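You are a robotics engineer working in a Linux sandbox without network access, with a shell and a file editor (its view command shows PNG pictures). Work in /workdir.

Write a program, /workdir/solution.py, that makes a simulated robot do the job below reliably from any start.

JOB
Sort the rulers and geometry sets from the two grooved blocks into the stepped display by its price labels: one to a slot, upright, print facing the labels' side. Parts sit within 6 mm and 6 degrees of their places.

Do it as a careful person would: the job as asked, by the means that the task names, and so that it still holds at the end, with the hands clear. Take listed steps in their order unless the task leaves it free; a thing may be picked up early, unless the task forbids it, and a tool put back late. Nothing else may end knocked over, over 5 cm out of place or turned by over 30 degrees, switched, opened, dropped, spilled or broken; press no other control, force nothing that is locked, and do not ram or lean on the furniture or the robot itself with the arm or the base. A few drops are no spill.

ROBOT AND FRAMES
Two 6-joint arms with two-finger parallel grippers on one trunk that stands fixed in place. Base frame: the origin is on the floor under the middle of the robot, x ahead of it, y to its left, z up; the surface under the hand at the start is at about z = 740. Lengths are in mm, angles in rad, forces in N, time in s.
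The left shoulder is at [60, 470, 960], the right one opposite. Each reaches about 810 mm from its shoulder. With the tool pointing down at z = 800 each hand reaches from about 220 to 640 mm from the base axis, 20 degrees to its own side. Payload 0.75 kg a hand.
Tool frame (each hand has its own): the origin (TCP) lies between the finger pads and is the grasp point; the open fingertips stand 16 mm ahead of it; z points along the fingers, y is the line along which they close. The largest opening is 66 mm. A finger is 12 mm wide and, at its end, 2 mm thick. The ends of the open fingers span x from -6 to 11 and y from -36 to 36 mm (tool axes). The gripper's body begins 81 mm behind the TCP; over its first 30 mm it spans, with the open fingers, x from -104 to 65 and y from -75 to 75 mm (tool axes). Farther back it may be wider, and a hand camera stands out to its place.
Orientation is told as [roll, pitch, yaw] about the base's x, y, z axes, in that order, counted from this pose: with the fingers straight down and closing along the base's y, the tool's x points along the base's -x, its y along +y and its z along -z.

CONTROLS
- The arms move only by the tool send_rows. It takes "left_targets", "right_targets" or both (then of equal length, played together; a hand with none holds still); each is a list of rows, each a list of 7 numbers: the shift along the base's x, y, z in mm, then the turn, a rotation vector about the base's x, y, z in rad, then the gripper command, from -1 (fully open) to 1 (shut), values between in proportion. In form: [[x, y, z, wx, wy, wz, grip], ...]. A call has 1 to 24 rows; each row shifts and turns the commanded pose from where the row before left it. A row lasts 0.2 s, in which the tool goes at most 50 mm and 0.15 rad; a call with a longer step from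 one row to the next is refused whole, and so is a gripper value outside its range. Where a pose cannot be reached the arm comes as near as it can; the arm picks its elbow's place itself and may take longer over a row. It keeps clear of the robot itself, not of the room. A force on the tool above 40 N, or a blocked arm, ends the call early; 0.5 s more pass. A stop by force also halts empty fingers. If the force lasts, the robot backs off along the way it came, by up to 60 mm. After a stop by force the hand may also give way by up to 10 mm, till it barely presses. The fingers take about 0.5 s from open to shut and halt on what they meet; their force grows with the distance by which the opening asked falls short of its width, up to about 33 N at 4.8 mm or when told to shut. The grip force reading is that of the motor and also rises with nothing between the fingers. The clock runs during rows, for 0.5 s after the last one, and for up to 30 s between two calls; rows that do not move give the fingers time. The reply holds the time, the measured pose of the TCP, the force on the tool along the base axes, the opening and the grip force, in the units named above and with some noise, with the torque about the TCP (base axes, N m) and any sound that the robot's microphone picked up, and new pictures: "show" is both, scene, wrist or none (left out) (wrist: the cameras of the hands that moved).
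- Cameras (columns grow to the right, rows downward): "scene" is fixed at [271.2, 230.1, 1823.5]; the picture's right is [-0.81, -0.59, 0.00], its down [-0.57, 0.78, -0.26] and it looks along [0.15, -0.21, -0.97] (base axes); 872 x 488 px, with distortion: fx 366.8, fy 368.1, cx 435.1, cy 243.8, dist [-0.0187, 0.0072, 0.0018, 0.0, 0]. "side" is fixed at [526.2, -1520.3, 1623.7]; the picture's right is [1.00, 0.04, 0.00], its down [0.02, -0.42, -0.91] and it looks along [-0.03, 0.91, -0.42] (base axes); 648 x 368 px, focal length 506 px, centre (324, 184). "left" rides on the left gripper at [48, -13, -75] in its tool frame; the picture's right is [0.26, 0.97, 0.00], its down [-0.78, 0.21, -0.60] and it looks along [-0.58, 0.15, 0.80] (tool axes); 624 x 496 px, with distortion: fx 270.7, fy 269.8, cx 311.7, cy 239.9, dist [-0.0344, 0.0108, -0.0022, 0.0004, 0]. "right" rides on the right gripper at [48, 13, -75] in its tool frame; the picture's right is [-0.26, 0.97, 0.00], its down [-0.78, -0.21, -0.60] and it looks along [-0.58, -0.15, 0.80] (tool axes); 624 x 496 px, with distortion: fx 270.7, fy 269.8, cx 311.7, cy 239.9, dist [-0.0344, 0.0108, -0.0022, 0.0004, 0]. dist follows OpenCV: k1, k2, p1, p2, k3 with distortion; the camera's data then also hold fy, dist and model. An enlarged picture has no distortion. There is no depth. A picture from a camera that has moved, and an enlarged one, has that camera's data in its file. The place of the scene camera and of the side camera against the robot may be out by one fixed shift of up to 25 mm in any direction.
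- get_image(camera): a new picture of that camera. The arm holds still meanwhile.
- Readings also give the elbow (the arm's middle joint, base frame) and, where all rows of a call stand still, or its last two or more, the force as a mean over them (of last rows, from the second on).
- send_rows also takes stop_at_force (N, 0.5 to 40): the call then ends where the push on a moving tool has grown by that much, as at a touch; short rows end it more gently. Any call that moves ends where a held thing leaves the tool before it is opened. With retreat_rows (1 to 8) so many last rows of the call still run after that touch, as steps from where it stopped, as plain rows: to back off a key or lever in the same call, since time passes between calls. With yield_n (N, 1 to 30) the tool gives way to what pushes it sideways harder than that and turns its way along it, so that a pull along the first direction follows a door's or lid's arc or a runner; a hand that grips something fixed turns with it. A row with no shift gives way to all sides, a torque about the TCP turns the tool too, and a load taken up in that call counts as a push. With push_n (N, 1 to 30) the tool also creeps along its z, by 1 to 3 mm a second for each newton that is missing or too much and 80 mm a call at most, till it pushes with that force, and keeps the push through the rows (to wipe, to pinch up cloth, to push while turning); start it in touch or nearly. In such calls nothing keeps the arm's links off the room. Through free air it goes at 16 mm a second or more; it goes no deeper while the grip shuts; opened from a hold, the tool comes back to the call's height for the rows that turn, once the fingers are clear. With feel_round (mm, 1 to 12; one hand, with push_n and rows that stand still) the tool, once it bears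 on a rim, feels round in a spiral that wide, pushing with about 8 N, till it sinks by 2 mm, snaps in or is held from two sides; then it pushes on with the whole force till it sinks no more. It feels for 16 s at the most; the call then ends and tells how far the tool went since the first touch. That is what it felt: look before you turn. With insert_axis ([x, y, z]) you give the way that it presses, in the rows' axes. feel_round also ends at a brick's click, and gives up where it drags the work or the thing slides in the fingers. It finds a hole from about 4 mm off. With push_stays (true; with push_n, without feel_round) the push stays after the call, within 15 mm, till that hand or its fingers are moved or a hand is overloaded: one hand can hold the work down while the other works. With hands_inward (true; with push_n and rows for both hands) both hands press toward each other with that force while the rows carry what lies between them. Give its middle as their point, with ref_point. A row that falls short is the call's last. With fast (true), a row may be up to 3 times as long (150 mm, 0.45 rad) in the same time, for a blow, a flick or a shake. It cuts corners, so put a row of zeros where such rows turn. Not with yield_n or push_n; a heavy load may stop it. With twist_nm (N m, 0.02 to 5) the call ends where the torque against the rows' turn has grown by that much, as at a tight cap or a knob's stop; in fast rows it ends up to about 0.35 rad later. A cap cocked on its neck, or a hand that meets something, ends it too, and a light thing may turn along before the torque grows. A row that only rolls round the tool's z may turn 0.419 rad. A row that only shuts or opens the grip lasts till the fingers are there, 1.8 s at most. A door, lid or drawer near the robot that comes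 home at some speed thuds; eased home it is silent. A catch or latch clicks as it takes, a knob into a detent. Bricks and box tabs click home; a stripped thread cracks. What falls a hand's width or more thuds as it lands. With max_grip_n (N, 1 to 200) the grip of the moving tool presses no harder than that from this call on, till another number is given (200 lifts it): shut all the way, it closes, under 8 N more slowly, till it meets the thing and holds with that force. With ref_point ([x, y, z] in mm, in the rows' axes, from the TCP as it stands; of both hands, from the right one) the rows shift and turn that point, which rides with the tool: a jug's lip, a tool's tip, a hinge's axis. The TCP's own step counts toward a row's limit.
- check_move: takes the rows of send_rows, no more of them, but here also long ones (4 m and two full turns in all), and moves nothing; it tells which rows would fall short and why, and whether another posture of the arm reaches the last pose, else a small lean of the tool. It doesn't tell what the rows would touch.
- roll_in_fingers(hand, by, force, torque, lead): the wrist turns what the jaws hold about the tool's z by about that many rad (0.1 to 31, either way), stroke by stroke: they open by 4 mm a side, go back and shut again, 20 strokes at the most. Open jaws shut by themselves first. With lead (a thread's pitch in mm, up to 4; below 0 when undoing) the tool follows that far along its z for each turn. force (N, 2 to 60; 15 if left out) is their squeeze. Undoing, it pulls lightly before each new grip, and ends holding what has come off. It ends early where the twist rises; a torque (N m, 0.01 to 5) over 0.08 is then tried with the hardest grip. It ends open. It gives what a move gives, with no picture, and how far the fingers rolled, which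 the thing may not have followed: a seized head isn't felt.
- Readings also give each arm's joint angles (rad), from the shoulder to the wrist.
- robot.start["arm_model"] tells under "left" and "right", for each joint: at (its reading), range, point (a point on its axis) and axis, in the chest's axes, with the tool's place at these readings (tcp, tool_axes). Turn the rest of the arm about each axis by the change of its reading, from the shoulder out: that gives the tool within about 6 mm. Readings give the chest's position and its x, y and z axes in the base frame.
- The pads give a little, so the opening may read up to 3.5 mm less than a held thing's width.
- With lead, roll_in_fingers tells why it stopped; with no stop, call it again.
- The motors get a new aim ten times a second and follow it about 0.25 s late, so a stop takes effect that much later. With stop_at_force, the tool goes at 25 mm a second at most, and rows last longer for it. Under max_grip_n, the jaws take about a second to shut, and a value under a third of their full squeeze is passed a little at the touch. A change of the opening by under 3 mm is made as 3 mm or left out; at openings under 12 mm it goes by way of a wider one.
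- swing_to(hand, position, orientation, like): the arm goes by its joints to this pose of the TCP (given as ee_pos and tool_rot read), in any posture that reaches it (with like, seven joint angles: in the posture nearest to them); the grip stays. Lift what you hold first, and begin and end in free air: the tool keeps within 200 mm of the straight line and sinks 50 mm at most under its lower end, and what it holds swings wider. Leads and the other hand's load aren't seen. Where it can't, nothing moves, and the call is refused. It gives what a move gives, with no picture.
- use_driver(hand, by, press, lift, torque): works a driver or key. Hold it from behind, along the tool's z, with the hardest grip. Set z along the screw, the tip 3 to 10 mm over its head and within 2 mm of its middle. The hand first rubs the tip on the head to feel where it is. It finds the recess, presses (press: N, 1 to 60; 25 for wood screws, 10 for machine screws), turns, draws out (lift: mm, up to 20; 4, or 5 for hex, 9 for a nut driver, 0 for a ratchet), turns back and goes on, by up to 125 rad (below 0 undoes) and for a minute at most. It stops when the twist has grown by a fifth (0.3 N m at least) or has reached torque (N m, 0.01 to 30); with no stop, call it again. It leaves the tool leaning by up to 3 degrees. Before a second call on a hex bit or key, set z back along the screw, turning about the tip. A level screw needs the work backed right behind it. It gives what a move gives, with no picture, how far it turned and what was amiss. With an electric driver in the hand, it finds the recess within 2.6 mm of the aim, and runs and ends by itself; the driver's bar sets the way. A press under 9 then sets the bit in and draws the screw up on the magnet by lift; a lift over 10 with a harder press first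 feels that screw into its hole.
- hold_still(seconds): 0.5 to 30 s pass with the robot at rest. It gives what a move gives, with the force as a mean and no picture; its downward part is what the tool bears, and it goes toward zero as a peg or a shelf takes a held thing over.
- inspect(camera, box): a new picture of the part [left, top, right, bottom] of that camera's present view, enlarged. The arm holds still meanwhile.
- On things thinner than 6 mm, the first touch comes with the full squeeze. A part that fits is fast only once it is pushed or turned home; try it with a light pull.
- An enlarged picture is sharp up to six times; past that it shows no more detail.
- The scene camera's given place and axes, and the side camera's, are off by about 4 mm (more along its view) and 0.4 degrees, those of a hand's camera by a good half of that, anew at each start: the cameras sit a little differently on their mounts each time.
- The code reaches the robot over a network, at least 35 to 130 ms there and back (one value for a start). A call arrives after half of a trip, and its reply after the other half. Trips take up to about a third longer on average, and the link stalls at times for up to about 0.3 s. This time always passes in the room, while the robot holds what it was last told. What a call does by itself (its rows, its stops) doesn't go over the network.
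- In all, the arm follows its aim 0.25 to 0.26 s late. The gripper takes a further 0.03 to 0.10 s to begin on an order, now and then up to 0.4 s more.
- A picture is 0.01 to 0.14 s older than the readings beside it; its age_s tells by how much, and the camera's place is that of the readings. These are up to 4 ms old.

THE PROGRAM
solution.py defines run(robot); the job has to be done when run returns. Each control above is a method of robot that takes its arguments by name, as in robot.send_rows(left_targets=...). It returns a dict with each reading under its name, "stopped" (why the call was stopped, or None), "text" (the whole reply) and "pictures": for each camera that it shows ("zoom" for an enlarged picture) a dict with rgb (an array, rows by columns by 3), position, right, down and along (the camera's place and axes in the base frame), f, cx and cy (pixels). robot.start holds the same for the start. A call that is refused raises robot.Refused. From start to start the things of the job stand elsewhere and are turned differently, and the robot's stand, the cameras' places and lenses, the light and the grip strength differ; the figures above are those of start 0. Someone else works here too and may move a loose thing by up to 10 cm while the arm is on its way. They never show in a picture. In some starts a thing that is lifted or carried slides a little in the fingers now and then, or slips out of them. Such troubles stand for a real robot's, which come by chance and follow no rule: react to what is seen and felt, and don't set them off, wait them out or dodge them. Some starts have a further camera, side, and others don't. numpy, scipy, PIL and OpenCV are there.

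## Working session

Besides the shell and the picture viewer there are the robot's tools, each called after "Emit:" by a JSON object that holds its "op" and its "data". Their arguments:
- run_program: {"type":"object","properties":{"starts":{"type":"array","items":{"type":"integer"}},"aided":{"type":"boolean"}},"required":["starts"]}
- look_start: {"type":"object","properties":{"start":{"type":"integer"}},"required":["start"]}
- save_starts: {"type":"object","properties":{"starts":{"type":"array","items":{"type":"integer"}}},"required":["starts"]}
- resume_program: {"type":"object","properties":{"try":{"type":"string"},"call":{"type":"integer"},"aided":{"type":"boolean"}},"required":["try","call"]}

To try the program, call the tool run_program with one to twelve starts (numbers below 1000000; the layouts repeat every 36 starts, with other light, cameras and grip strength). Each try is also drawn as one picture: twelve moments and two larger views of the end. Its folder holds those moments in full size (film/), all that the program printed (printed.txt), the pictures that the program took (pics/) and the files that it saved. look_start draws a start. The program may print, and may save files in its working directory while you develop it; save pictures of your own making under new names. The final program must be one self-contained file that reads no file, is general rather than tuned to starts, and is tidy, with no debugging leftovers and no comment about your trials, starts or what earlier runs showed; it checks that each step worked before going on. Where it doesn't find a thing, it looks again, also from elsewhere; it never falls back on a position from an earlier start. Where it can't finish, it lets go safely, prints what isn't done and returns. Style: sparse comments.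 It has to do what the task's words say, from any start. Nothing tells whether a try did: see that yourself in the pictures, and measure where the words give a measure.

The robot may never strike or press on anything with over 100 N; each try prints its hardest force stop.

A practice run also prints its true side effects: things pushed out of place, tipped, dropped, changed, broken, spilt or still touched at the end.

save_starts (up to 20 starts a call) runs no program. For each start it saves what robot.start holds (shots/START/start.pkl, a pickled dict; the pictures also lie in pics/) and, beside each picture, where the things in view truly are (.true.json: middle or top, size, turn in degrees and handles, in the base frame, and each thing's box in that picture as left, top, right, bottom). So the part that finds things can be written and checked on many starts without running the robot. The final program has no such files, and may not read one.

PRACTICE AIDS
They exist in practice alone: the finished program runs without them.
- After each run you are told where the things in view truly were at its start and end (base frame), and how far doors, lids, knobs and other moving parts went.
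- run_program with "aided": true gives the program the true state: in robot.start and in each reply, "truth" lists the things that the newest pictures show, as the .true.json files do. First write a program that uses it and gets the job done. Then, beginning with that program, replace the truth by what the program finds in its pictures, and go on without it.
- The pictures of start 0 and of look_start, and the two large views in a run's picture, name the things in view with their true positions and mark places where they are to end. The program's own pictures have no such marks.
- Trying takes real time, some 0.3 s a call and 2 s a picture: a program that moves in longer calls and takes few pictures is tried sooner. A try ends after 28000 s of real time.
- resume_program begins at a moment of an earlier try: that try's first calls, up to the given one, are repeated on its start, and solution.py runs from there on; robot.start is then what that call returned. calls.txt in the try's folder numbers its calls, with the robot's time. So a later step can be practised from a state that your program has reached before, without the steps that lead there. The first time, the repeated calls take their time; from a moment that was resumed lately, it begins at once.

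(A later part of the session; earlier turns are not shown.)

```bash
cd /workdir/dev; cat p4_motion.py p5_world.py
```

```text
# ---------------------------------------------------------------- calibration

# Joint offsets, sag, the shoulder's place and the camera's mount.
ARM_SPREAD = np.r_[0.025, 0.012, 0.012, 0.05, 0.035, 0.05, [0.004] * 4, [1.5] * 3, [2.5] * 3, [0.005] * 3]
BLOCKS = ('left block', 'right block')
THINGS = ('display', *BLOCKS)


def gravity_levers(q):
    fore, roll, bend = q[..., 1] + q[..., 2], q[..., 3], q[..., 4]
    return np.stack([0.6 * (np.sin(q[..., 1] + 0.2) + np.sin(fore)), np.sin(fore),
                     -np.sin(fore) * np.sin(bend) * np.sin(roll),
                     np.sin(fore) * np.cos(bend) * np.cos(roll) + np.cos(fore) * np.sin(bend)], -1)


class Calibration:
    """A Kalman filter over the errors of the arms and cameras, and the places of the things."""

    def __init__(self):
        self.reset()

    def reset(self):
        spreads = {'left': ARM_SPREAD, 'right': ARM_SPREAD, 'scene': [15] * 3 + [0.01] * 3,
                   **{name: [100, 100, 1] for name in THINGS}}
        ends = np.cumsum([len(s) for s in spreads.values()])
        self.part = {name: np.arange(end - len(s), end) for (name, s), end in zip(spreads.items(), ends)}
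        self.P = np.diag(np.concatenate(list(spreads.values())) ** 2)
        self.x = np.zeros(len(self.P))

    def offsets(self, hand, q, x=None):
        p = (self.x if x is None else x)[..., self.part[hand]]
        sag = p[..., 6:10] * gravity_levers(q)
        return p[..., :6] + np.pad(sag, [(0, 0)] * (sag.ndim - 1) + [(1, 1)])

    def tool(self, hand, q, x=None):
        x = self.x if x is None else x
        return shifted(forward(hand, q + self.offsets(hand, q, x)), x[..., self.part[hand][10:13]])

    def readings_for(self, hand, T):
        q = posture(hand, shifted(T, -self.x[self.part[hand][10:13]]))[0]
        return q - self.offsets(hand, q)

    def camera(self, name, given, x=None):
        p = (self.x if x is None else x)[..., self.part[name][-6:]]
        if name in HANDS:
            given = self.tool(name, posture(name, given @ inverse(CAMERA_MOUNT[name]))[0], x) @ CAMERA_MOUNT[name]
        return given @ pose(p[..., :3], turn(p[..., 3:]))

    def thing(self, name, x=None):
        p = (self.x if x is None else x)[..., self.part[name]]
        return pose(p * [1, 1, 0] + TABLE * UP, about(2, p[..., 2]))

    def put(self, name, T, spread):
        k = self.part[name]
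        self.x[k] = *T[:2, 3], yaw_of(T)
        self.P[k], self.P[:, k] = 0, 0
        self.loosen(name, spread)

    def loosen(self, name, spread):
        k = self.part[name]
        self.P[k, k] += np.array([spread, spread, spread / 150]) ** 2

    def misfit(self, name, given, thing, seen, x):
        """How the camera's expected pose against a thing differs from the seen one, and the slopes of that."""
        steps = 1e-3 * np.sqrt(np.diag(self.P))
        xs = x + np.vstack([0 * steps, np.diag(steps)])
        E = inverse(seen) @ inverse(self.thing(thing, xs)) @ self.camera(name, given, xs)
        e = np.c_[E[:, :3, 3], turn_vector(E[:, :3, :3])]
        return e[0], (e[1:] - e[0]).T / steps

    def doubt(self, name, given, thing):
        """How far, in millimetres, the thing may lie from where this camera expects it."""
        seen = inverse(self.thing(thing)) @ self.camera(name, given)
        _, J = self.misfit(name, given, thing, seen, self.x)
        J = J[:3] + np.cross(J[3:].T, inverse(seen)[:3, 3]).T
        return np.sqrt(np.linalg.eigvalsh(J @ self.P @ J.T)[-1])

    def update(self, name, given, thing, seen, covariance):
        """Takes in a camera pose seen against a thing, unless it is too unlikely."""
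        noise = 16 * covariance + np.diag([0.5] * 3 + [0.0014] * 3) ** 2
        x = self.x
        for _ in range(3):
            e, J = self.misfit(name, given, thing, seen, x)
            e = e + J @ (self.x - x)
            S = J @ self.P @ J.T + noise
            K = np.linalg.solve(S, J @ self.P).T
            x = self.x - K @ e
        log('surprise', round(e @ np.linalg.solve(S, e)))
        if e @ np.linalg.solve(S, e) > 28:
            return False
        self.x, self.P = x, self.P - K @ S @ K.T
        return True


# ---------------------------------------------------------------- moving an arm

# A joint starts to move only when its command leads it by this much.
DEAD_BAND = np.array([3.5, 24, 7.5, 3.5, 4.5, 3]) / 1000
SHOULDER_STIFFNESS = 120.0
WIDEST = 66.0
# The opening shows any item but the violet ruler.
THINNEST = 0.8
TOOL_POINTS = ((0, 0, 10), (0, 0, -90), (40, 0, 10))


class Trouble(Exception):
    """A step did not work."""


class Moved(Trouble):
    """A thing is not where it was."""

    def __init__(self, thing):
        super().__init__(f'the {thing} is not where it was')
        self.thing = thing


class Blocked(Trouble):
    """There is no free way."""


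class Missed(Trouble):
    """The fingers shut on nothing."""


class Dropped(Trouble):
    """The item is no longer in the hand."""


class Arm:
    def __init__(self, robot, hand, calibration):
        self.robot, self.hand, self.calibration = robot, hand, calibration
        self.slack, self.grip, self.stops, self.partner = np.zeros(6), -1.0, 0, None
        self.read(robot.start)

    @property
    def T(self):
        return self.calibration.tool(self.hand, self.q)

    @property
    def posture(self):
        return self.q + self.calibration.offsets(self.hand, self.q)

    def read(self, reply):
        rot = Rotation.from_euler('xyz', reply[self.hand + '_tool_rot']).as_matrix()
        q = posture(self.hand, pose(reply[self.hand + '_ee_pos'], rot @ TOOL_DOWN))[0]
        joints = np.delete(reply[self.hand + '_joint angles'], 2)
        self.q = q if np.abs(q - joints).max() < 0.03 else joints
        self.opening = reply[self.hand + '_opening']
        self.force = np.array(reply[self.hand + '_force'])

    def rest(self, reply):
        """An arm at rest creeps toward its command."""
        command = self.q + self.slack
        self.read(reply)
        self.slack = np.clip(command - self.q, -DEAD_BAND, DEAD_BAND)

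    def felt_slack(self):
        lever = (links(self.hand, self.q)[1] - shoulder(self.hand)) / 1000
        torque = np.cross(lever, self.force) @ about(2, -SIDE[self.hand] * self.q[0])[:, 1]
        return (0.8 - torque) / SHOULDER_STIFFNESS

    def send(self, rows):
        """Tells whether the rows ran to their end; the joints' friction alone can stop a stretched arm."""
        reply = self.robot.send_rows(**{self.hand + '_targets': rows})
        self.read(reply)
        self.partner.rest(reply)
        stop = reply['stopped']
        self.stops = self.stops + 1 if stop else 0
        if stop:
            log('STOPPED', stop, self.force, self.opening)
            self.slack = np.zeros(6)
            if 'force' not in stop and 'block' not in stop:
                raise Dropped(f'what the {self.hand} hand held has left it')
            if self.stops > 3:
                raise Trouble(f'the {self.hand} arm is held up')
        return not stop

    def rows_for(self, step, least=1):
        n = least + int(max(np.linalg.norm(step[:3]) / 49, np.linalg.norm(step[3:]) / 0.147))
        return [[*(step / n).tolist(), self.grip]] * n

    def drive(self, postures):
        """Goes through these joint readings, leading each joint across its dead band."""
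        q, slack, rows = self.q, self.slack, []
        last = forward(self.hand, q + slack)
        for target in postures:
            lead = np.clip(slack + 15 * (target - q), -0.8 * DEAD_BAND, 0.8 * DEAD_BAND)
            slack = np.where(target > q, np.maximum(slack, lead), np.minimum(slack, lead))
            q, T = target, forward(self.hand, target + slack)
            rows += self.rows_for(step_between(last, T))
            last = T
        near = np.abs(np.array(postures) - self.q).max() < 0.12
        if not all(self.send(rows[k:k + 24]) for k in range(0, len(rows), 24)):
            return False
        log('drive', self.hand, len(rows), forward(self.hand, self.q)[:3, 3] - forward(self.hand, q)[:3, 3], ((self.q - q) * 1e3).round(), round(slack[1] * 1e3), round(self.felt_slack() * 1e3))
        self.slack = np.clip(slack + (q - self.q if near else 0.25 * slack), -DEAD_BAND, DEAD_BAND)
        self.slack[1] = (self.slack[1] + np.clip(self.felt_slack(), -DEAD_BAND[1], DEAD_BAND[1])) / 2
        return True

    def follow(self, path):
        """Runs along dense postures, slowly at both ends."""
        path = path - self.calibration.offsets(self.hand, path)
        T = forward(self.hand, path)
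        turns = np.linalg.norm(turn_vector(T[1:, :3, :3] @ np.swapaxes(T[:-1, :3, :3], 1, 2)), axis=1)
        effort = np.maximum.reduce([np.linalg.norm(np.diff(T[:, :3, 3], axis=0), axis=1) / 40, turns / 0.13,
                                    np.abs(np.diff(path, axis=0)).max(1) / 0.16])
        done = np.cumsum(effort)
        time = np.r_[0, np.cumsum(effort / np.clip(0.3 + 0.35 * np.minimum(done, done[-1] - done), 0, 1))]
        ticks = np.linspace(0, time[-1], int(time[-1]) + 2)[1:]
        return self.drive(np.stack([np.interp(ticks, time, joint) for joint in path.T], 1))

    def step_to(self, goal, rows=2):
        way = between(self.T, goal, np.arange(1, rows + 1) / rows)
        self.drive(self.calibration.readings_for(self.hand, way))

    def shift(self, step):
        """Shifts and turns the commanded pose by itself, wherever the tool is."""
        return self.send(self.rows_for(np.asarray(step, float), 2))

    def haul(self, goal):
        """Moves against a load: the command leads the tool as far as that takes, and is eased at the end."""
        start, lead = self.T, step_between(forward(self.hand, self.q), forward(self.hand, self.q + self.slack))
        way = step_between(start, goal)[:3]
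        for _ in range(30):
            before = self.T
            done = step_between(start, before)[:3] @ way / (way @ way)
            log('haul', round(done, 2), lead * [1, 1, 1, 1e3, 1e3, 1e3], self.force)
            if done > 1 - 2 / np.linalg.norm(way) or np.linalg.norm(lead[:3]) > 55:
                break
            step = step_between(before, between(start, goal, [min(done + 6 / np.linalg.norm(way), 1.02)])[0])
            step[2] *= 0.3
            whole = self.shift(step)
            lead = (lead + step - step_between(before, self.T)) * whole
        self.shift(-lead)
        self.slack = np.zeros(6)

    def miss(self, goal, points=TOOL_POINTS):
        return np.linalg.norm(apply(self.T, points) - apply(goal, points), axis=1).max()

    def glide(self, goal, step=15.0, within=1.5, points=TOOL_POINTS):
        """Goes straight, in short calls that each begin where the tool really is."""
        start = self.T
        n = int(self.miss(goal, points) / step) + 1
        for T in between(start, goal, np.arange(1, n + 1) / n):
            self.step_to(T)
        for _ in range(4):
            if self.miss(goal, points) > within:
                self.step_to(goal, 1)

    def open_to(self, width):
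        self.grip = 1 - 2 * width / WIDEST
        while not self.send([[0, 0, 0, 0, 0, 0, self.grip]] * 2):
            pass


# ---------------------------------------------------------------- the room

PARKED = {hand: pose([120, 230 * s, 1100], about(2, -0.9 * s) @ TOOL_DOWN) for hand, s in SIDE.items()}


def room_boxes(left):
    """The table, the robot's stand, and bounds that keep the hands near the things."""
    here = np.eye(4)
    return [box(here, [720, 0, TABLE - 200], [500, 1500, 200]), box(here, [-10, 0, 640], [195, 620, 200]),
            box(here, [-200, 0, 1300], [45, 45, 600]), box(here, [0, left + 200, 1200], [1500, 200, 600]),
            box(here, [600, -1000, 800], [500, 280, 200]), box(here, [500, 0, 1700], [900, 1500, 200]),
            box(here, [1100, 0, 1200], [200, 1500, 600])]


def sign_box(sign, display):
    """The sign, or all the room where it may stand if it was not seen."""
    half = SIGN_HALF + 8
    if sign is None:
        sign, half = on_table(max(footprint('display', display)[:, 0].max() + 15, 620), display[1, 3], 0), half + 100
    return box(sign @ pose(R=about(1, SIGN_LEAN)), [94, 0, 150], [100, half, 150])


def looking(hand, eyes, target, rolls, lift=0.34):
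    """Tool poses whose camera shows the target from these places, above the fingers."""
    sight = unit(target - eyes)
    across = unit(np.cross(sight, UP + 1e-6))
    R = np.stack([across, np.cross(sight, across), sight], -1) @ about(2, rolls) @ about(0, -np.asarray(lift))
    return pose(eyes, R) @ inverse(CAMERA_MOUNT[hand])


def seat(slot):
    return pose(slot_mouth(slot) - SLOT_DEPTH * UP)


def standing_box(kind, T, in_display):
    return item_box(kind, T, 4.0 if in_display else 1.0)


class Item:
    def __init__(self, kind, holder, local):
        self.kind, self.holder, self.local = kind, holder, local
        self.home, self.slot = (holder, local), None
        # How much better the print has fitted the way round that it is taken to be than the other way.
        self.trust = 0.02


class World:
    """The robot and what it knows of the things around it."""

    def __init__(self, robot):
        self.robot, self.calibration = robot, Calibration()
        self.arms = {hand: Arm(robot, hand, self.calibration) for hand in HANDS}
        for hand, arm in self.arms.items():
            arm.partner = self.arms[OTHER[hand]]
        self.items, self.column_kinds = [], list(SIZES)
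        self.sign, self.left_wall = None, 600.0
        # Whether it has to be found out anew what stands in the blocks.
        self.stale = True
        self.rng = np.random.default_rng(0)

    def frame(self, name):
        return self.arms[name].T if name in HANDS else self.calibration.thing(name)

    def pose(self, item):
        return self.frame(item.holder) @ item.local

    def hand_to(self, item, holder):
        item.local, item.holder = inverse(self.frame(holder)) @ self.pose(item), holder

    def held(self, *hands):
        return next((item for item in self.items if item.holder in hands), None)

    def empty_slots(self):
        return [slot for slot in SLOTS if all(item.slot != slot for item in self.items)]

    def missing_kinds(self):
        """One entry for each slot that no known item is there for."""
        kinds = [self.column_kinds[column] for column, _ in SLOTS]
        for item in self.items:
            kinds.remove(item.kind)
        return kinds

    def room(self):
        return room_boxes(self.left_wall) + [self.sign]

    def solids(self):
        return [solid for name in THINGS for solid in solid_boxes(shape_of(name), self.frame(name))]

    def fixed_boxes(self):
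        return self.room() + self.solids()

    def bound(self, name):
        """A box round a thing with all that may stand in it."""
        half = [DISPLAY_HALF[0], DISPLAY_HALF[1] + 10, 150] if name == 'display' else [*np.add(BLOCK_HALF, [0, 5]), 125]
        return box(self.frame(name), half[2] * UP, half)

    def rough_boxes(self):
        return self.room() + [self.bound(name) for name in THINGS]

    def item_boxes(self, without=None):
        return [standing_box(item.kind, self.pose(item), item.holder == 'display')
                for item in self.items if item.holder in THINGS and item is not without]

    def boxes(self, without=None):
        if self.sign is None:
            return room_boxes(self.left_wall) + [box(np.eye(4), [620, 0, TABLE], [390, 700, 250]),
                                                 box(np.eye(4), [820, 0, TABLE], [200, 500, 290])]
        return self.fixed_boxes() + self.item_boxes(without) + [self.bound(name) for name in BLOCKS if self.stale]

    def screens(self, wanted=lambda item: True):
        """The items, as boxes that hide what lies behind them."""
        return [item_box(item.kind, self.pose(item), 1.0) for item in self.items if wanted(item)]

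    def carried(self, hand, bare=False):
        item, balls = self.held(hand), hand_balls(hand, max(self.arms[hand].opening, 3))
        return balls if item is None or bare else np.vstack([balls, item_balls(item.kind, item.local)])

    def body(self, hand, T=None, bare=False):
        """An arm's balls, as it stands or with its tool at T."""
        q = self.arms[hand].posture if T is None else posture(hand, T)[0]
        centres, radii = arm_balls(hand, q, self.carried(hand, bare))
        return centres[0], radii

    def space(self, hand, coming=()):
        """The room for an arm, also beside the coming tool poses of the other one."""
        bodies = [self.body(OTHER[hand], T) for T in (None, *coming)]
        return Space(hand, self.carried(hand), self.boxes(), tuple(np.concatenate(part) for part in zip(*bodies)))

    def way(self, hand, T):
        q, ok = posture(hand, T)
        return route(self.space(hand), self.arms[hand].posture, q, self.rng) if ok else None

    def try_go(self, hand, T):
        for _ in range(4):
            if self.arms[hand].miss(T) < 6:
                return True
            path = self.way(hand, T)
            if path is None:
                break
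            if self.arms[hand].follow(path):
                return True
        return False

    def park(self, hand):
        if not self.try_go(hand, PARKED[hand]):
            raise Blocked(f'the {hand} arm has no free way back')

    def withdraw(self, hand):
        """Leaves a place where the things are no longer known: straight up as far as need be, then home."""
        arm = self.arms[hand]
        low = (apply(arm.T, self.carried(hand)[:, :3])[:, 2]).min()
        q, ok = posture(hand, shifted(arm.T, np.arange(0, max(TABLE + 310 - low, 0), 8)[:, None] * UP))
        if ok.any():
            ok &= Space(hand, self.carried(hand), self.room(), self.body(OTHER[hand])).clearance(q) > 10
        if np.cumprod(ok).sum() > 2:
            arm.follow(q[:np.cumprod(ok).sum()])
        self.try_go(hand, PARKED[hand])

    def go(self, hand, T, then=()):
        """Moves a hand to T; the other one makes room if it is in the way, now or of the poses that follow."""
        q = posture(hand, np.array([T, *then]))[0]
        crowded = ball_gaps(*arm_balls(hand, q, self.carried(hand)), *self.body(OTHER[hand])).min() < 30
        if not crowded and self.try_go(hand, T):
            return
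        self.try_go(OTHER[hand], PARKED[OTHER[hand]])
        if not self.try_go(hand, T):
            raise Blocked(f'the {hand} arm has no free way')
```

```bash
cd /workdir/dev; cat p6_plan.py
```

```text
# ---------------------------------------------------------------- grasps and the order of work

PAD = np.array([1.5, 0.0, 10.0])
PICK_OPENING, RELEASE_OPENING, PASS_OPENING = 22.0, 14.0, 34.0
BACK_OFF, LIFT, HOVER = 42.0, 62.0, 18.0
LEAST_CLEARANCE = 4.5
PASS_COST, SCREEN_COST = 3.0, 1.0
ROOM = np.array([0.2, 0.2, 0.45, 0.3, 0.4, 0.3])


def grasp_poses(kind):
    """Tool poses in an item's frame: the fingers on its faces, the hand slanted in its plane."""
    width, _, height = SIZES[kind]
    spots = [(slant, height - 18) for slant in range(-90, 91, 15)]
    spots += [(slant, height - drop) for slant in (-90, -75, 75, 90) for drop in (55, 95)]
    spots += [(slant, 22) for slant in (-135, -90, 90, 135, 180)]
    grasps = []
    for (slant, z), flip in itertools.product(spots, (0, np.pi)):
        R = about(1, np.radians(slant)) @ about(2, flip) @ TOOL_DOWN
        grasps.append(pose([(17 - width / 2) * R[0, 2], 0, z] - R @ PAD, R))
    return np.array(grasps)


GRASPS = {kind: grasp_poses(kind) for kind in SIZES}
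HOLDS = [(hand, g) for hand in HANDS for g in range(len(GRASPS['long ruler']))]


def station_poses(count=500):
    """Poses of an item's middle where it may pass from hand to hand."""
    rng = np.random.default_rng(0)
    R = turn(rng.normal(size=(count, 3)) * [0.9, 0.9, 0]) @ about(2, rng.uniform(0, 2 * np.pi, count))
    return pose(rng.uniform([170, -160, 1010], [430, 160, 1250], (count, 3)), R)


STATIONS = {kind: station_poses() @ pose([0, 0, -size[2] / 2]) for kind, size in SIZES.items()}


def backed(T, distance=BACK_OFF):
    return T @ pose([0, 0, -distance])


def upright(T):
    return pose(T[:3, 3], about(2, yaw_of(T)))


def easing(hand, tool, hinge, most):
    """A small turn about a hinge's x axis that brings the wrist nearer where it would be too far."""
    wrist = backed(tool, HAND_LENGTH)[..., :3, 3]
    gain = (np.cross(hinge[..., :3, 0], wrist - hinge[..., :3, 3]) * unit(wrist - shoulder(hand))).sum(-1)
    angle = np.maximum(stretch(hand, tool) - 582, 0) * gain / (gain ** 2 + 60 ** 2)
    return hinge @ pose(R=about(0, -np.clip(angle, -most, most))) @ inverse(hinge)


def taking(hand, T, grasps):
    """Tool poses that take an item which stands in a groove at T."""
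    at = T @ grasps
    return easing(hand, backed(at), at @ pose(PAD), 0.2) @ at


def drawing(hand, kind, T, grasps):
    """Tool poses from which it is drawn straight up, within its play in the groove."""
    at, hinge = upright(T) @ grasps, upright(T) @ pose(GROOVE_DEPTH / 2 * UP)
    return easing(hand, shifted(at, LIFT * UP), hinge, 0.8 * most_lean(kind)) @ at


def strain(q):
    return (np.maximum(0, 1 - np.minimum(q - LOW, HIGH - q) / ROOM) ** 2).sum(-1)


def tightness(clearance):
    return np.where(clearance < LEAST_CLEARANCE, np.inf, 4 * np.maximum(0, 1 - clearance / 18) ** 2)


def sweep(hand, phases, boxes):
    """Strain, and clearance from each box, of moves given as (tool poses, balls) for each of their phases."""
    qs, oks = zip(*[posture(hand, T) for T, _ in phases])
    ok = np.all(oks, 0) & (np.abs(np.diff(qs, axis=0)).max((0, 2), initial=0) < 0.5)
    cost, clear = np.full(len(ok), np.inf), np.full((len(ok), len(boxes)), 99.0)
    if ok.any():
        cost[ok] = np.max([strain(q[ok]) for q in qs], 0)
        for q, (_, balls) in zip(qs, phases):
            centres, radii = arm_balls(hand, q[ok], balls)
            clear[ok] = np.minimum(clear[ok], box_gaps(centres[:, :-3], radii[:-3], boxes))
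    return cost, clear


def site_options(kind, grasps, T, boxes, picking=False):
    """For each hand and grasp: strain and clearances of taking an item that stands at T, or of leaving it there."""
    results = []
    for hand in HANDS:
        at, straight = (taking(hand, T, grasps), drawing(hand, kind, T, grasps)) if picking else [T @ grasps] * 2
        fingers = hand_balls(hand, PICK_OPENING if picking else RELEASE_OPENING)
        near = [(backed(at, d), fingers) for d in (BACK_OFF, BACK_OFF / 2, 0)]
        lift = [(shifted(straight, z * UP), hand_balls(hand, 3)) for z in (5, LIFT / 2, LIFT)]
        results.append(sweep(hand, near + lift, boxes))
    return tuple(np.concatenate(part) for part in zip(*results))


def station_costs(kind, boxes):
    """The cost of each hold at each of the places where an item may pass from hand to hand."""
    balls = item_balls(kind, np.eye(4))
    free = box_gaps(apply(STATIONS[kind], balls[:, :3]), balls[:, 3], boxes).min(1) > 40
    T = (STATIONS[kind][None] @ GRASPS[kind][:, None]).reshape(-1, 4, 4)
    costs = []
    for hand in HANDS:
        cost, clear = sweep(hand, [(backed(T, d), hand_balls(hand, PASS_OPENING)) for d in (BACK_OFF + 15, 0)], boxes)
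        costs.append(np.where(free, (cost + tightness(clear.min(1) - 25)).reshape(-1, len(free)), np.inf))
    return np.vstack(costs)


def pass_costs(kind, stations):
    """The cost of passing an item from each hold to each other one."""
    left, right = (hand_balls(hand, PASS_OPENING) for hand in HANDS)
    G, n = GRASPS[kind], len(GRASPS[kind])
    clear = np.min([ball_gaps(apply(backed(G, a), left[:, :3])[:, None], left[:, 3],
                              apply(backed(G, b), right[:, :3])[None], right[:, 3])
                    for a, b in ((0, 0), (BACK_OFF, 0), (0, BACK_OFF))], 0)
    costs = np.full((2 * n, 2 * n), np.inf)
    costs[:n, n:] = PASS_COST + tightness(clear - 10) + (stations[:n, None] + stations[None, n:]).min(-1)
    costs[n:, :n] = costs[:n, n:].T
    return costs


class Plan:
    """Which item goes to which slot when, and by which holds."""

    def __init__(self, world, earlier=None):
        self.world = world
        self.sites = [item for item in world.items if item.holder != 'display'] + SLOTS
        self.kinds = [world.column_kinds[s[0]] if s in SLOTS else s.kind for s in self.sites]
        self.first_slot = len(self.sites) - len(SLOTS)
        self.homes = [('display', seat(s)) if s in SLOTS else s.home for s in self.sites]
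        poses = [world.frame(thing) @ local for thing, local in self.homes]
        boxes = [standing_box(kind, T, s in SLOTS) for s, kind, T in zip(self.sites, self.kinds, poses)]
        self.strain, self.clear = [], []
        for k, (site, kind, T) in enumerate(zip(self.sites, self.kinds, poses)):
            cost, clear = site_options(kind, GRASPS[kind], T, boxes + world.fixed_boxes(), site not in SLOTS)
            clear[:, k] = 99
            self.strain.append(cost)
            self.clear.append(np.c_[clear[:, :len(boxes)], clear[:, len(boxes):].min(1) - 8])
        self.strain, self.clear = np.array(self.strain), np.array(self.clear)
        far = np.array([np.linalg.norm(T[:2, 3]) for T in poses])
        column = np.array([s[0] if s in SLOTS else np.nan for s in self.sites])
        self.screened_by = (column[:, None] == column) & (far[:, None] > far + 15)
        self.stations = earlier.stations if earlier else {k: station_costs(k, world.rough_boxes()) for k in SIZES}
        self.passes = earlier.passes if earlier else {k: pass_costs(k, self.stations[k]) for k in SIZES}

    def present(self):
        filled = [item.slot for item in self.world.items]
        return np.array([s in filled if s in SLOTS else s.holder in BLOCKS for s in self.sites])

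    def costs(self, present):
        return self.strain + tightness(self.clear[:, :, np.r_[present, True]].min(-1))

    def spread(self, kind, costs):
        """Least costs of reaching each hold with no, one, two and three passes."""
        levels = [costs]
        for _ in range(3):
            levels.append((levels[-1][:, None] + self.passes[kind]).min(0))
        return np.array(levels)

    def chain(self, kind, starts, ends, least_passes=0):
        """The cheapest holds in a row, from costs at the first one and at the last one."""
        levels = self.spread(kind, starts)
        totals = np.where(np.arange(len(levels))[:, None] < least_passes, np.inf, levels + ends)
        n, hold = np.unravel_index(totals.argmin(), totals.shape)
        if np.isinf(totals[n, hold]):
            return None
        holds = [hold]
        for level in levels[:n][::-1]:
            holds.append((level + self.passes[kind][:, holds[-1]]).argmin())
        return holds[::-1]

    def left_out(self, sites, fixed):
        """Which of these sites stay out of reach when they are cleared one after another, but for the fixed ones."""
        standing = np.ones(len(sites), bool)
        while True:
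            clear = self.clear[sites][:, :, np.r_[sites[standing], -1]].min(-1)
            free = np.isfinite(self.strain[sites] + tightness(clear)).any(1) & standing & ~fixed
            if not free.any():
                return sites[standing & ~fixed]
            standing &= ~free

    def things_in_the_way(self):
        """The things with sites that cannot be reached in any order."""
        sites, present = np.arange(len(self.sites)), self.present()
        items, slots = np.split(sites, [self.first_slot])
        items = items[present[items]]
        stuck = np.r_[self.left_out(items, ~present[items]), self.left_out(slots, present[slots])]
        return sorted({self.homes[k][0] for k in stuck})

    def order(self, width=12):
        """Moves (item, slot), as many as can be done, by a beam search; far slots rather come first."""
        first, beam, known = self.first_slot, [(0.0, self.present(), [])], {}
        while True:
            options = {}
            for spent, present, moves in beam:
                costs = self.costs(present)
                reach = {i: self.spread(self.kinds[i], costs[i]).min(0) for i in np.flatnonzero(present[:first])}
                for i, j in itertools.product(reach, first + np.flatnonzero(~present[first:])):
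                    cost = spent + (reach[i] + costs[j]).min() + SCREEN_COST * (self.screened_by[:, j] & ~present).sum()
                    if self.kinds[i] == self.kinds[j] and np.isfinite(cost):
                        after = present.copy()
                        after[[i, j]] = False, True
                        if cost < options.get(after.tobytes(), [np.inf])[0]:
                            options[after.tobytes()] = cost, after, moves + [(self.sites[i], self.sites[j])]
            if not options:
                return beam[0][2]
            beam = sorted(options.values(), key=lambda o: o[0] + self.outlook(o[1], known))[:width]

    def outlook(self, present, known):
        """A guess at what the rest of the work costs."""
        first = self.first_slot
        filled, waiting = present[first:], np.flatnonzero(present[:first])
        if filled.tobytes() not in known:
            costs = self.costs(np.r_[np.zeros(first, bool), filled])
            rest = (50 * len(self.left_out(np.arange(first, len(present)), filled))
                    + np.minimum(costs[first:][~filled].min(1), 50).sum())
            ends = {kind: self.spread(kind, costs[first:][~filled & (np.array(self.kinds[first:]) == kind)]
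                                      .min(0, initial=np.inf)).min(0) for kind in SIZES}
            known[filled.tobytes()] = rest, [min((costs[i] + ends[self.kinds[i]]).min() - ends[self.kinds[i]].min(), 50)
                                             if np.isfinite(ends[self.kinds[i]].min()) else 0 for i in range(first)]
        rest, each = known[filled.tobytes()]
        return rest + sum(each[i] for i in waiting)




# ---------------------------------------------------------------- bringing things within reach

TIP = np.array([2.5, 0.0, 16.0])
WALL_OPENING = 22.0
MOST_SHIFT, MOST_TURN = 45.0, 0.43
# How far from its middle a thing's weight rests on the table, on average.
BEARING = {'display': 130.0, 'block': 100.0}


@dataclass
class Shove:
    """The display is drawn by the wall before one of its slots; a block is pushed on a side."""
    thing: str
    point: np.ndarray
    shift: np.ndarray
    after: np.ndarray
    hand: str = None
    tool: np.ndarray = None

    def tool_at(self, fraction, tool, before):
        turned = self.after[:3, :3] @ before[:3, :3].T if self.thing == 'display' else np.eye(3)
        R = turn(fraction * turn_vector(turned)) @ tool[..., :3, :3]
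        return pose(self.point + fraction * self.shift - R @ TIP, R)

    def clear_of(self, tool, distance):
        return backed(tool, distance) if self.thing == 'display' else shifted(tool, -distance * unit(self.shift))


def slid(shape, T, point, shift):
    """Where a thing ends on the table when one point of it is shifted."""
    for k in range(4):
        across = np.cross(UP, point + shift * k / 4 - T[:3, 3]) / BEARING[shape]
        move = np.linalg.solve(np.eye(3) + np.outer(across, across), shift / 4)
        T = pose(T[:3, 3] + move, about(2, across @ move / BEARING[shape]) @ T[:3, :3])
    return T


def handles(thing):
    """Points of a thing by which it can be moved, each with a way to move it."""
    if thing == 'display':
        return [(slot_mouth(slot) - [0, 12.5, 10], about(2, k * np.pi / 8)[0]) for slot in SLOTS for k in range(16)]
    return [(about(2, k * np.pi / 2) @ [-BLOCK_HALF[k % 2], along, 25], about(2, k * np.pi / 2 + skew)[:, 0])
            for k in range(4) for along in (-80, -60, -30, 0, 30, 60, 80) for skew in (-0.36, -0.18, 0, 0.18, 0.36)]


def awkwardness(grasps, T):
    """How hard it is to reach the sites on a thing at T, given the top grasps of each in its frame."""
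    at = np.array([T @ grasps, shifted(T @ grasps, LIFT * UP)])
    costs = [strain(posture(hand, at)[0] * [1, 1, 1, 1, 1, 0]) + np.maximum(stretch(hand, at) - 590, 0) / 8
             for hand in HANDS]
    return ((np.max(costs, 1) + 2.5 * (1 - grasps[..., 2, 2] ** 2)).min((0, 2)) ** 2).sum()


class Shoves:
    """Finds a small move of the display or of a block that lets more of the work be done."""

    def __init__(self, plan, origins):
        self.plan, self.world, self.origins = plan, plan.world, origins

    def supposing(self, shove):
        world = copy.copy(self.world)
        world.calibration = copy.deepcopy(world.calibration)
        world.calibration.put(shove.thing, shove.after, 1)
        return world

    def candidates(self, thing):
        world, T = self.world, self.world.frame(thing)
        sites = ([(world.column_kinds[s[0]], seat(s)) for s in SLOTS] if thing == 'display'
                 else [(item.kind, item.local) for item in world.items if item.holder == thing])
        if not sites:
            return []
        grasps = np.array([local @ GRASPS[kind][:26:2] for kind, local in sites])
        now, found = awkwardness(grasps, T), []
        for (point, way), distance in itertools.product(handles(thing), (18, 30, 42, 54, 64, 74)):
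            point, shift = apply(T, point), distance * T[:3, :3] @ way
            after = slid(shape_of(thing), T, point, shift)
            moved, turned = gap(after, self.origins[thing])
            if moved + distance / 10 < MOST_SHIFT and turned < MOST_TURN:
                found.append((awkwardness(grasps, after) - now + moved / 100, Shove(thing, point, shift, after)))
        return sorted((f for f in found if f[0] < 0), key=lambda f: f[0])

    def elbow_room(self, thing, T):
        outline = footprint(shape_of(thing), T) + 20 * UP
        points = np.linspace(outline, np.roll(outline, 1, 0), 12).reshape(1, -1, 3)
        others = self.world.room()[1:] + [self.world.bound(name) for name in THINGS if name != thing]
        return box_gaps(points, np.zeros(48), others).min()

    def fit_hand(self, shove):
        """Chooses the hand and its pose; tells whether there is any."""
        before, rng = self.world.frame(shove.thing), self.world.rng
        if shove.thing == 'display':
            R = before[:3, :3] @ np.array([about(1, slant) @ about(2, flip) @ TOOL_DOWN
                                           for slant in np.linspace(-0.6, 0.6, 7) for flip in (0, np.pi)])
        else:
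            way = unit(shove.shift)
            z = unit(rng.uniform([0.3, -0.7, 0.4], [1.2, 0.7, 1.2], (200, 3)) @ [way, np.cross(UP, way), -UP])
            y = unit(np.cross(z, rng.normal(size=z.shape)))
            R = np.stack([np.cross(y, z), y, z], -1)
        start, best = shove.tool_at(0, pose(R=R), before), 3.0
        for hand in HANDS:
            balls = hand_balls(hand, WALL_OPENING if shove.thing == 'display' else 3)
            rear = balls[balls[:, 2] < -20]
            a, near = sweep(hand, [(shove.clear_of(start, 30), balls), (start, rear)], self.world.boxes())
            b, far = sweep(hand, [(shove.tool_at(1, start, before), rear)], self.supposing(shove).boxes())
            costs = np.maximum(a, b) + tightness(np.minimum(near, far).min(1) - 3)
            if costs.min() < best:
                best, shove.hand, shove.tool = costs.min(), hand, start[costs.argmin()]
        return shove.hand is not None

    def options(self, thing, possible):
        """Unlike shoves of a thing that a hand can do, each with its worth, until there are enough good ones."""
        room, options = min(self.elbow_room(thing, self.world.frame(thing)), 8) - 1, []
        for gain, shove in self.candidates(thing):
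            like = any(np.dot(gap(shove.after, other.after), [1, 150]) < 8 for _, other in options)
            if not like and self.elbow_room(thing, shove.after) > room and self.fit_hand(shove):
                plan = Plan(self.supposing(shove), self.plan)
                solved = thing not in plan.things_in_the_way()
                options.append((len(plan.order(4)) - possible + solved / 2 - gain / 30, shove))
                if len(options) >= (7 if solved else 24):
                    break
        return options

    def best(self, possible):
        """The most useful shove, given how many items can be placed without one; None if none helps."""
        for things in (self.plan.things_in_the_way(), THINGS):
            options = [option for thing in things for option in self.options(thing, possible)]
            worth, shove = max(options, key=lambda o: o[0], default=(0, None))
            if worth > 0.6:
                return shove
        return None
```

```bash
cd /workdir/dev; cat p8_job.py
```

```text
# ---------------------------------------------------------------- the job

MOST_TROUBLES = 14
PLAY = np.array([2.8, 2.3])
AIMS = grid(6, 0.5, *np.eye(3)[:2])[:, :2]


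def chance_to_fit(aim):
    """For each error of the foot's place: how likely the foot enters when it is aimed so."""
    return (1 / (1 + np.exp((np.abs(aim[..., None, :] - AIMS) - PLAY) / 0.4))).prod(-1)


class Insertion:
    """Puts a held item into a slot or a groove."""

    def __init__(self, eyes, item, thing, seated):
        self.eyes, self.world, self.item, self.thing = eyes, eyes.world, item, thing
        self.arm, self.seated = self.world.arms[item.holder], seated
        self.depth = SLOT_DEPTH if thing == 'display' else GROOVE_DEPTH

    def foot(self):
        """Where the item's foot is, from the mouth."""
        return (inverse(self.world.frame(self.thing) @ self.seated) @ self.world.pose(self.item))[:3, 3] - self.depth * UP

    def over(self, height, aim=(0, 0)):
        """The tool's pose with the item's foot at this height over the mouth."""
        return self.world.frame(self.thing) @ self.seated @ pose([*aim, self.depth + height]) @ inverse(self.item.local)

    def workable(self):
        """Whether the hand, as it holds the item, has reach and room there."""
        cost, clear = site_options(self.item.kind, inverse(self.item.local)[None],
                                   self.world.frame(self.thing) @ self.seated, self.world.boxes())
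        k = HANDS.index(self.arm.hand)
        return np.isfinite(cost[k]) and clear[k].min() > LEAST_CLEARANCE - 3

    def settle(self, aim):
        """Brings the foot just over the mouth, as exactly as the arm allows."""
        self.arm.glide(self.over(HOVER - 4, aim), 10, 4, apply(self.item.local, [[0, 0, 0], [0, 0, 150]]))
        for height in (10, 7, 6, 5.5, 5, 4.5):
            self.arm.step_to(self.over(height, aim))
            log('settle', self.foot())
            if height < 10 and np.abs(self.foot()[:2] - aim).max() < 1.1:
                return

    def sink(self, goal, step, aim):
        """Lowers the foot to a height; gives the place where it met something before that, if it did."""
        arm, pressed, touch = self.arm, 0.0, None
        for _ in range(20):
            foot = self.foot()
            log('foot', foot, round(pressed, 1))
            if foot[2] < goal + 2 or pressed > 1.2 * step:
                break
            down = min(step, foot[2] - goal)
            steering = 0 if foot[2] > -4 else 0.6
            arm.step_to(between(shifted(arm.T, -down * UP), self.over(foot[2] - down, aim), [steering])[0])
            lost = down - foot[2] + self.foot()[2]
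            pressed = pressed + lost if lost > 0.4 * down else 0.0
            touch = (foot if touch is None else touch) if pressed else None
        if pressed:
            arm.shift([0, 0, pressed, 0, 0, 0])
        return None if self.foot()[2] < goal + 3 else self.foot() if touch is None else touch

    def attempt(self, aim):
        """Lowers the item all the way; gives where its foot was if it did not go in."""
        self.settle(aim)
        entry, touch = self.foot(), self.sink(-7, 4, aim)
        if touch is None:
            self.eyes.refit(self.item)
            if self.foot()[2] < -2 and gap(self.arm.T, self.over(-7))[1] < 0.07:
                self.sink(2.5 - self.depth, 8, aim)
                self.eyes.refit(self.item)
                if 5 < self.foot()[2] + self.depth < 25:
                    self.sink(2.5 - self.depth, 5, aim)
                if self.foot()[2] < 9 - self.depth:
                    return None
        log('MISSED', self.foot(), aim)
        self.draw_out()
        self.eyes.refit(self.item)
        return (entry if touch is None else touch)[:2]

    def draw_out(self):
        self.arm.glide(shifted(self.arm.T, max(HOVER - self.foot()[2], 0) * UP), 11, 4)

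    def insert(self):
        """Tells whether the item went in; it stops early where the hold has become a bad one."""
        coming = [self.over(-self.depth), backed(self.over(-self.depth))]
        self.world.go(self.arm.hand, self.over(HOVER), coming)
        self.eyes.watch(self.item, self.thing, coming)
        belief = np.exp(-0.5 * (AIMS ** 2).sum(1) / 1.6 ** 2)
        for k in range(8):
            if k % 3 == 2:
                self.eyes.watch(self.item, self.thing, coming)
            if not self.workable():
                return False
            missed = self.attempt(AIMS[(chance_to_fit(AIMS) @ belief).argmax()])
            if missed is None:
                return True
            belief *= 1.08 - chance_to_fit(missed)
        return False


class Job:
    def __init__(self, robot):
        self.world = World(robot)
        self.eyes = Eyes(self.world)
        self.plan, self.moves, self.outdated = None, [], True
        self.origins, self.astray, self.unconfirmed = {}, [], []
        self.shoves_left, self.searches_left = 8, 2

    def explore(self):
        shown = self.eyes.map_table()
        for hand in HANDS:
            self.eyes.calibrate(hand)
            self.world.park(hand)
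        if 'display' in shown and not self.eyes.observe('scene', 'display'):
            raise Trouble('the display has moved while the arms were measured against it')
        self.origins = {thing: self.world.frame(thing) for thing in THINGS}

    def shove(self, shove):
        world, thing, arm = self.world, shove.thing, self.world.arms[shove.hand]
        log('SHOVE', thing, shove.hand, shove.point, shove.shift, step_between(world.frame(thing), shove.after) * [1, 1, 1, 57.3, 57.3, 57.3])
        before = world.frame(thing)
        arm.open_to(WALL_OPENING if thing == 'display' else 0)
        world.go(shove.hand, shove.clear_of(shove.tool, 35), [shove.tool, shove.tool_at(1, shove.tool, before)])
        arm.glide(shove.clear_of(shove.tool, 22))
        self.eyes.confirm(thing, shove.hand)
        drift = world.frame(thing) @ inverse(before)
        arm.glide(drift @ shove.clear_of(shove.tool, 12), 8, 1)
        arm.glide(drift @ shove.tool, 6)
        self.astray.append(thing)
        if thing == 'display':
            arm.open_to(0)
            log('wall', arm.opening)
        if thing != 'display' or 11 < arm.opening < 20:
            arm.haul(drift @ shove.tool_at(1, shove.tool, before))
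        point, tip = apply(drift, shove.point), apply(arm.T, TIP)
        world.calibration.put(thing, slid(shape_of(thing), world.frame(thing), point, (tip - point) * [1, 1, 0]), 10)
        if thing == 'display':
            arm.open_to(WALL_OPENING)
        arm.glide(shove.clear_of(arm.T, 40), 14, 5)
        world.park(shove.hand)
        self.eyes.relocate(thing, 22.5)
        self.astray.remove(thing)

    def make_plan(self):
        """Orders the work; things that are too far for it are moved a little first."""
        while True:
            self.plan = Plan(self.world)
            self.moves = self.plan.order()
            log('PLAN', len(self.moves), self.plan.first_slot)
            if len(self.moves) == self.plan.first_slot or not self.shoves_left:
                return
            shove = Shoves(self.plan, self.origins).best(len(self.moves))
            if shove is None:
                return
            self.shoves_left -= 1
            self.shove(shove)

    def grip(self, arm, item, goal):
        log('arrived', arm.miss(goal))
        if arm.miss(goal) < 9:
            arm.open_to(0)
        log('grip', arm.hand, item.kind, arm.opening)
        if arm.opening > 6 or (arm.opening < THINNEST and item.kind != 'violet ruler'):
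            arm.open_to(PICK_OPENING)
            arm.glide(backed(arm.T), 14, 5)
            raise Missed(f'the {item.kind} is not between the fingers')
        self.world.hand_to(item, arm.hand)
        # The pads centre the item and square it up.
        pad = apply(inverse(item.local), PAD) * [1, 0, 1]
        normal = item.local[:3, 1] * np.sign(item.local[1, 1])
        R = turn(np.cross(normal, [0, 1, 0])) @ item.local[:3, :3]
        item.local = pose(PAD - R @ pad, R)

    def pick(self, item, hold):
        world, (hand, g), block = self.world, HOLDS[hold], item.holder
        arm = world.arms[hand]
        grasp = inverse(world.pose(item)) @ taking(hand, world.pose(item), GRASPS[item.kind][g])
        arm.open_to(PICK_OPENING)
        world.go(hand, backed(world.pose(item) @ grasp), [world.pose(item) @ grasp])
        arm.glide(backed(world.pose(item) @ grasp, 34))
        self.eyes.confirm(block, hand)
        standing = world.pose(item)
        arm.glide(standing @ grasp, 11)
        self.grip(arm, item, standing @ grasp)
        straight = drawing(hand, item.kind, standing, inverse(item.local))
        arm.glide(shifted(straight, 8 * UP), 8, 3)
        arm.glide(shifted(straight, LIFT * UP), 13, 3)
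        world.calibration.loosen(block, 0.7)

    def hold_up(self, item, holds):
        """Takes an item to a handy place in free air, for one hold or for a pass between two, and examines it."""
        world, stations = self.world, STATIONS[item.kind]
        costs = self.plan.stations[item.kind][holds].sum(0) + 0.3 * (1 - stations[:, 2, 2])
        grasps = [inverse(item.local)] + [GRASPS[item.kind][HOLDS[hold][1]] for hold in holds[1:]]
        bodies = []
        for hand, grasp in zip((item.holder, OTHER[item.holder]), grasps):
            q, ok = posture(hand, stations @ grasp)
            costs = costs + np.where(ok, np.linalg.norm((q - world.arms[hand].posture) * LEVER, axis=1) / 3000, np.inf)
            bodies += arm_balls(hand, q, body_balls(hand))
        if len(holds) > 1:
            costs = costs + np.where(ball_gaps(*bodies) > 20, 0, np.inf)
        else:
            toward = unit(shoulder(OTHER[item.holder]) + [250, 0, 200] - apply(stations, 100 * UP))
            costs = costs - 0.5 * np.abs((toward * stations[:, :3, 1]).sum(1))
        if np.isinf(costs.min()):
            raise Blocked('there is no free place to hold the item up')
        world.go(item.holder, stations[(costs + world.rng.uniform(0, 0.15, len(costs))).argmin()] @ grasps[0])
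        self.eyes.examine(item)

    def hand_over(self, item, old, new):
        world, (giving, _), (taking, g) = self.world, HOLDS[old], HOLDS[new]
        giver, taker, grasp = world.arms[giving], world.arms[taking], GRASPS[item.kind][g]
        self.hold_up(item, [old, new])
        if self.hold_of(item) != old:
            return
        taker.open_to(PASS_OPENING)
        if not world.try_go(taking, backed(world.pose(item) @ grasp, BACK_OFF + 15)):
            raise Blocked(f'the {taking} arm has no free way')
        taker.glide(backed(world.pose(item) @ grasp, 38), 15, 3)
        taker.glide(backed(world.pose(item) @ grasp, 12), 14, 3)
        taker.glide(world.pose(item) @ grasp, 14, 1.0)
        self.grip(taker, item, world.pose(item) @ grasp)
        giver.open_to(PASS_OPENING)
        giver.glide(backed(giver.T, BACK_OFF + 15), 20, 6)

    @staticmethod
    def hold_of(item):
        """The hold that comes nearest to how an item is held."""
        off = [np.dot(gap(grasp, inverse(item.local)), [1, 100]) for grasp in GRASPS[item.kind]]
        return HOLDS.index((item.holder, int(np.argmin(off))))

    def deliver(self, item, site):
        """Brings a held item to a site, passing it from hand to hand where its hold does not suit."""
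        plan, k, examined = self.plan, self.plan.sites.index(site), False
        thing, local = plan.homes[k]
        for _ in range(12):
            hold, insertion = self.hold_of(item), Insertion(self.eyes, item, thing, upright(local))
            starts = np.where(np.arange(len(HOLDS)) == hold, 0, np.inf)
            holds = plan.chain(item.kind, starts, plan.costs(plan.present())[k], 0 if insertion.workable() else 1)
            if holds is None:
                break
            log('CHAIN', [gname(h) for h in holds])
            try:
                if len(holds) > 1:
                    self.hand_over(item, *holds[:2])
                elif not examined:
                    self.hold_up(item, holds)
                elif insertion.insert():
                    self.release(item, thing, local, site if site in SLOTS else None)
                    return True
                elif insertion.workable():
                    plan.strain[k, hold] += 4 * PASS_COST
            except (Blocked, Missed) as trouble:
                log('TROUBLE', trouble)
                if len(holds) > 1:
                    plan.passes[item.kind][hold, holds[1]] += 2 * PASS_COST
                elif examined:
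                    plan.strain[k, hold] += 4 * PASS_COST
            examined = True
        plan.strain[k] += 10 * PASS_COST
        return False

    def release(self, item, thing, local, slot):
        arm = self.world.arms[item.holder]
        arm.open_to(RELEASE_OPENING)
        item.holder, item.local, item.slot = thing, local, slot
        arm.glide(backed(arm.T), 14, 4)
        self.world.calibration.loosen(thing, 0.7)
        if not self.eyes.stands(item, OTHER[arm.hand]) and slot:
            self.unconfirmed.append(item)

    def move(self, item, slot):
        """Takes an item to a slot, or else back to where it was; tells whether it got to the slot."""
        plan = self.plan
        if item.holder not in HANDS:
            i, j, costs = plan.sites.index(item), plan.sites.index(slot), plan.costs(plan.present())
            holds = plan.chain(item.kind, costs[i], costs[j])
            if holds is None:
                return False
            log('MOVE', item.kind, i, slot, [gname(h) for h in holds])
            try:
                self.pick(item, holds[0])
            except Blocked:
                plan.strain[i, holds[0]] = np.inf
                return False
        if self.deliver(item, slot):
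            return True
        if not self.deliver(item, item):
            self.lay_down(item)
        return False

    def back_out(self):
        for hand, arm in self.world.arms.items():
            if not self.world.held(hand):
                arm.open_to(PICK_OPENING)
        for hand in sorted(HANDS, key=lambda hand: self.world.held(hand) is not None):
            self.world.withdraw(hand)

    def find_again(self, thing):
        before = self.world.frame(thing)
        self.eyes.relocate(thing, 112.5)
        if gap(before, self.world.frame(thing))[0] > 20:
            self.origins[thing] = self.world.frame(thing) @ inverse(before) @ self.origins[thing]
        self.astray.remove(thing)

    def note(self, trouble):
        """Marks what is no longer known after a trouble."""
        world, item = self.world, self.world.held(*HANDS)
        log('TROUBLE', repr(trouble), traceback.format_exc() if not isinstance(trouble, Trouble) else '')
        self.outdated = True
        if isinstance(trouble, Moved) and trouble.thing not in self.astray:
            self.astray.append(trouble.thing)
        if isinstance(trouble, Dropped) and item:
            world.items.remove(item)
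        if isinstance(trouble, (Dropped, Missed)):
            world.stale = True

    def carry_on(self):
        """Brings what is known up to date and does the next move; tells whether there is more to try."""
        world = self.world
        if not self.origins:
            self.explore()
        for thing in list(self.astray):
            self.find_again(thing)
        if world.held(*HANDS):
            self.plan = Plan(world)
        else:
            if world.stale:
                self.eyes.survey()
            if self.outdated:
                self.make_plan()
                self.outdated = False
        if self.moves:
            self.moves = self.moves[1:] if self.move(*self.moves[0]) else self.plan.order()
            return True
        self.searches_left -= 1
        self.outdated = world.stale = True
        return bool(world.empty_slots()) and self.searches_left >= 0

    def work(self):
        troubles, shaken = 0, False
        for _ in range(5 * len(SLOTS)):
            try:
                if shaken:
                    self.back_out()
                shaken = False
                if not self.carry_on():
                    return
            except Exception as trouble:
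                self.note(trouble)
                troubles, shaken = troubles + 1, True
                if troubles > MOST_TROUBLES:
                    print('Giving up:', trouble)
                    return

    def lay_down(self, item):
        """Lets go of an item as low over a free part of the table as the hand can get."""
        world, arm, count = self.world, self.world.arms[item.holder], 6000
        T = pose(world.rng.uniform([380, -500, 0], [620, 500, 0], (count, 3)), Rotation.random(count, world.rng).as_matrix())
        heights = apply(T, item_balls(item.kind, item.local)[:, :3])[..., 2]
        T = shifted(T, (TABLE + 14 - heights.min(1))[:, None] * UP)
        free = world.space(arm.hand).clearance_at(T) > 9
        self.eyes.go_to_best(arm.hand, T[free], -np.ptp(heights[free], axis=1))
        arm.open_to(PASS_OPENING)
        world.items.remove(item)
        arm.glide(backed(arm.T), 14, 5)
        print(f'Not done: one {item.kind} was left on the table.')

    def finish(self):
        """Frees the hands, takes them away and tells what is not done."""
        world = self.world
        try:
            if world.held(*HANDS):
                self.lay_down(world.held(*HANDS))
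            for hand in HANDS:
                if not world.try_go(hand, PARKED[hand]):
                    world.withdraw(hand)
        except Exception as trouble:
            print('Not done: the hands are not back at rest:', trouble)
        for column, step in world.empty_slots():
            print(f'Not done: no {world.column_kinds[column]} in step {step + 1} of its column.')
        for item in self.unconfirmed:
            print(f'Not seen again after it was put in: the {item.kind} in step {item.slot[1] + 1}.')
        print(f'{len(SLOTS) - len(world.empty_slots())} of {len(SLOTS)} slots are filled.')


def run(robot):
    job = Job(robot)
    job.work()
    job.finish()
```

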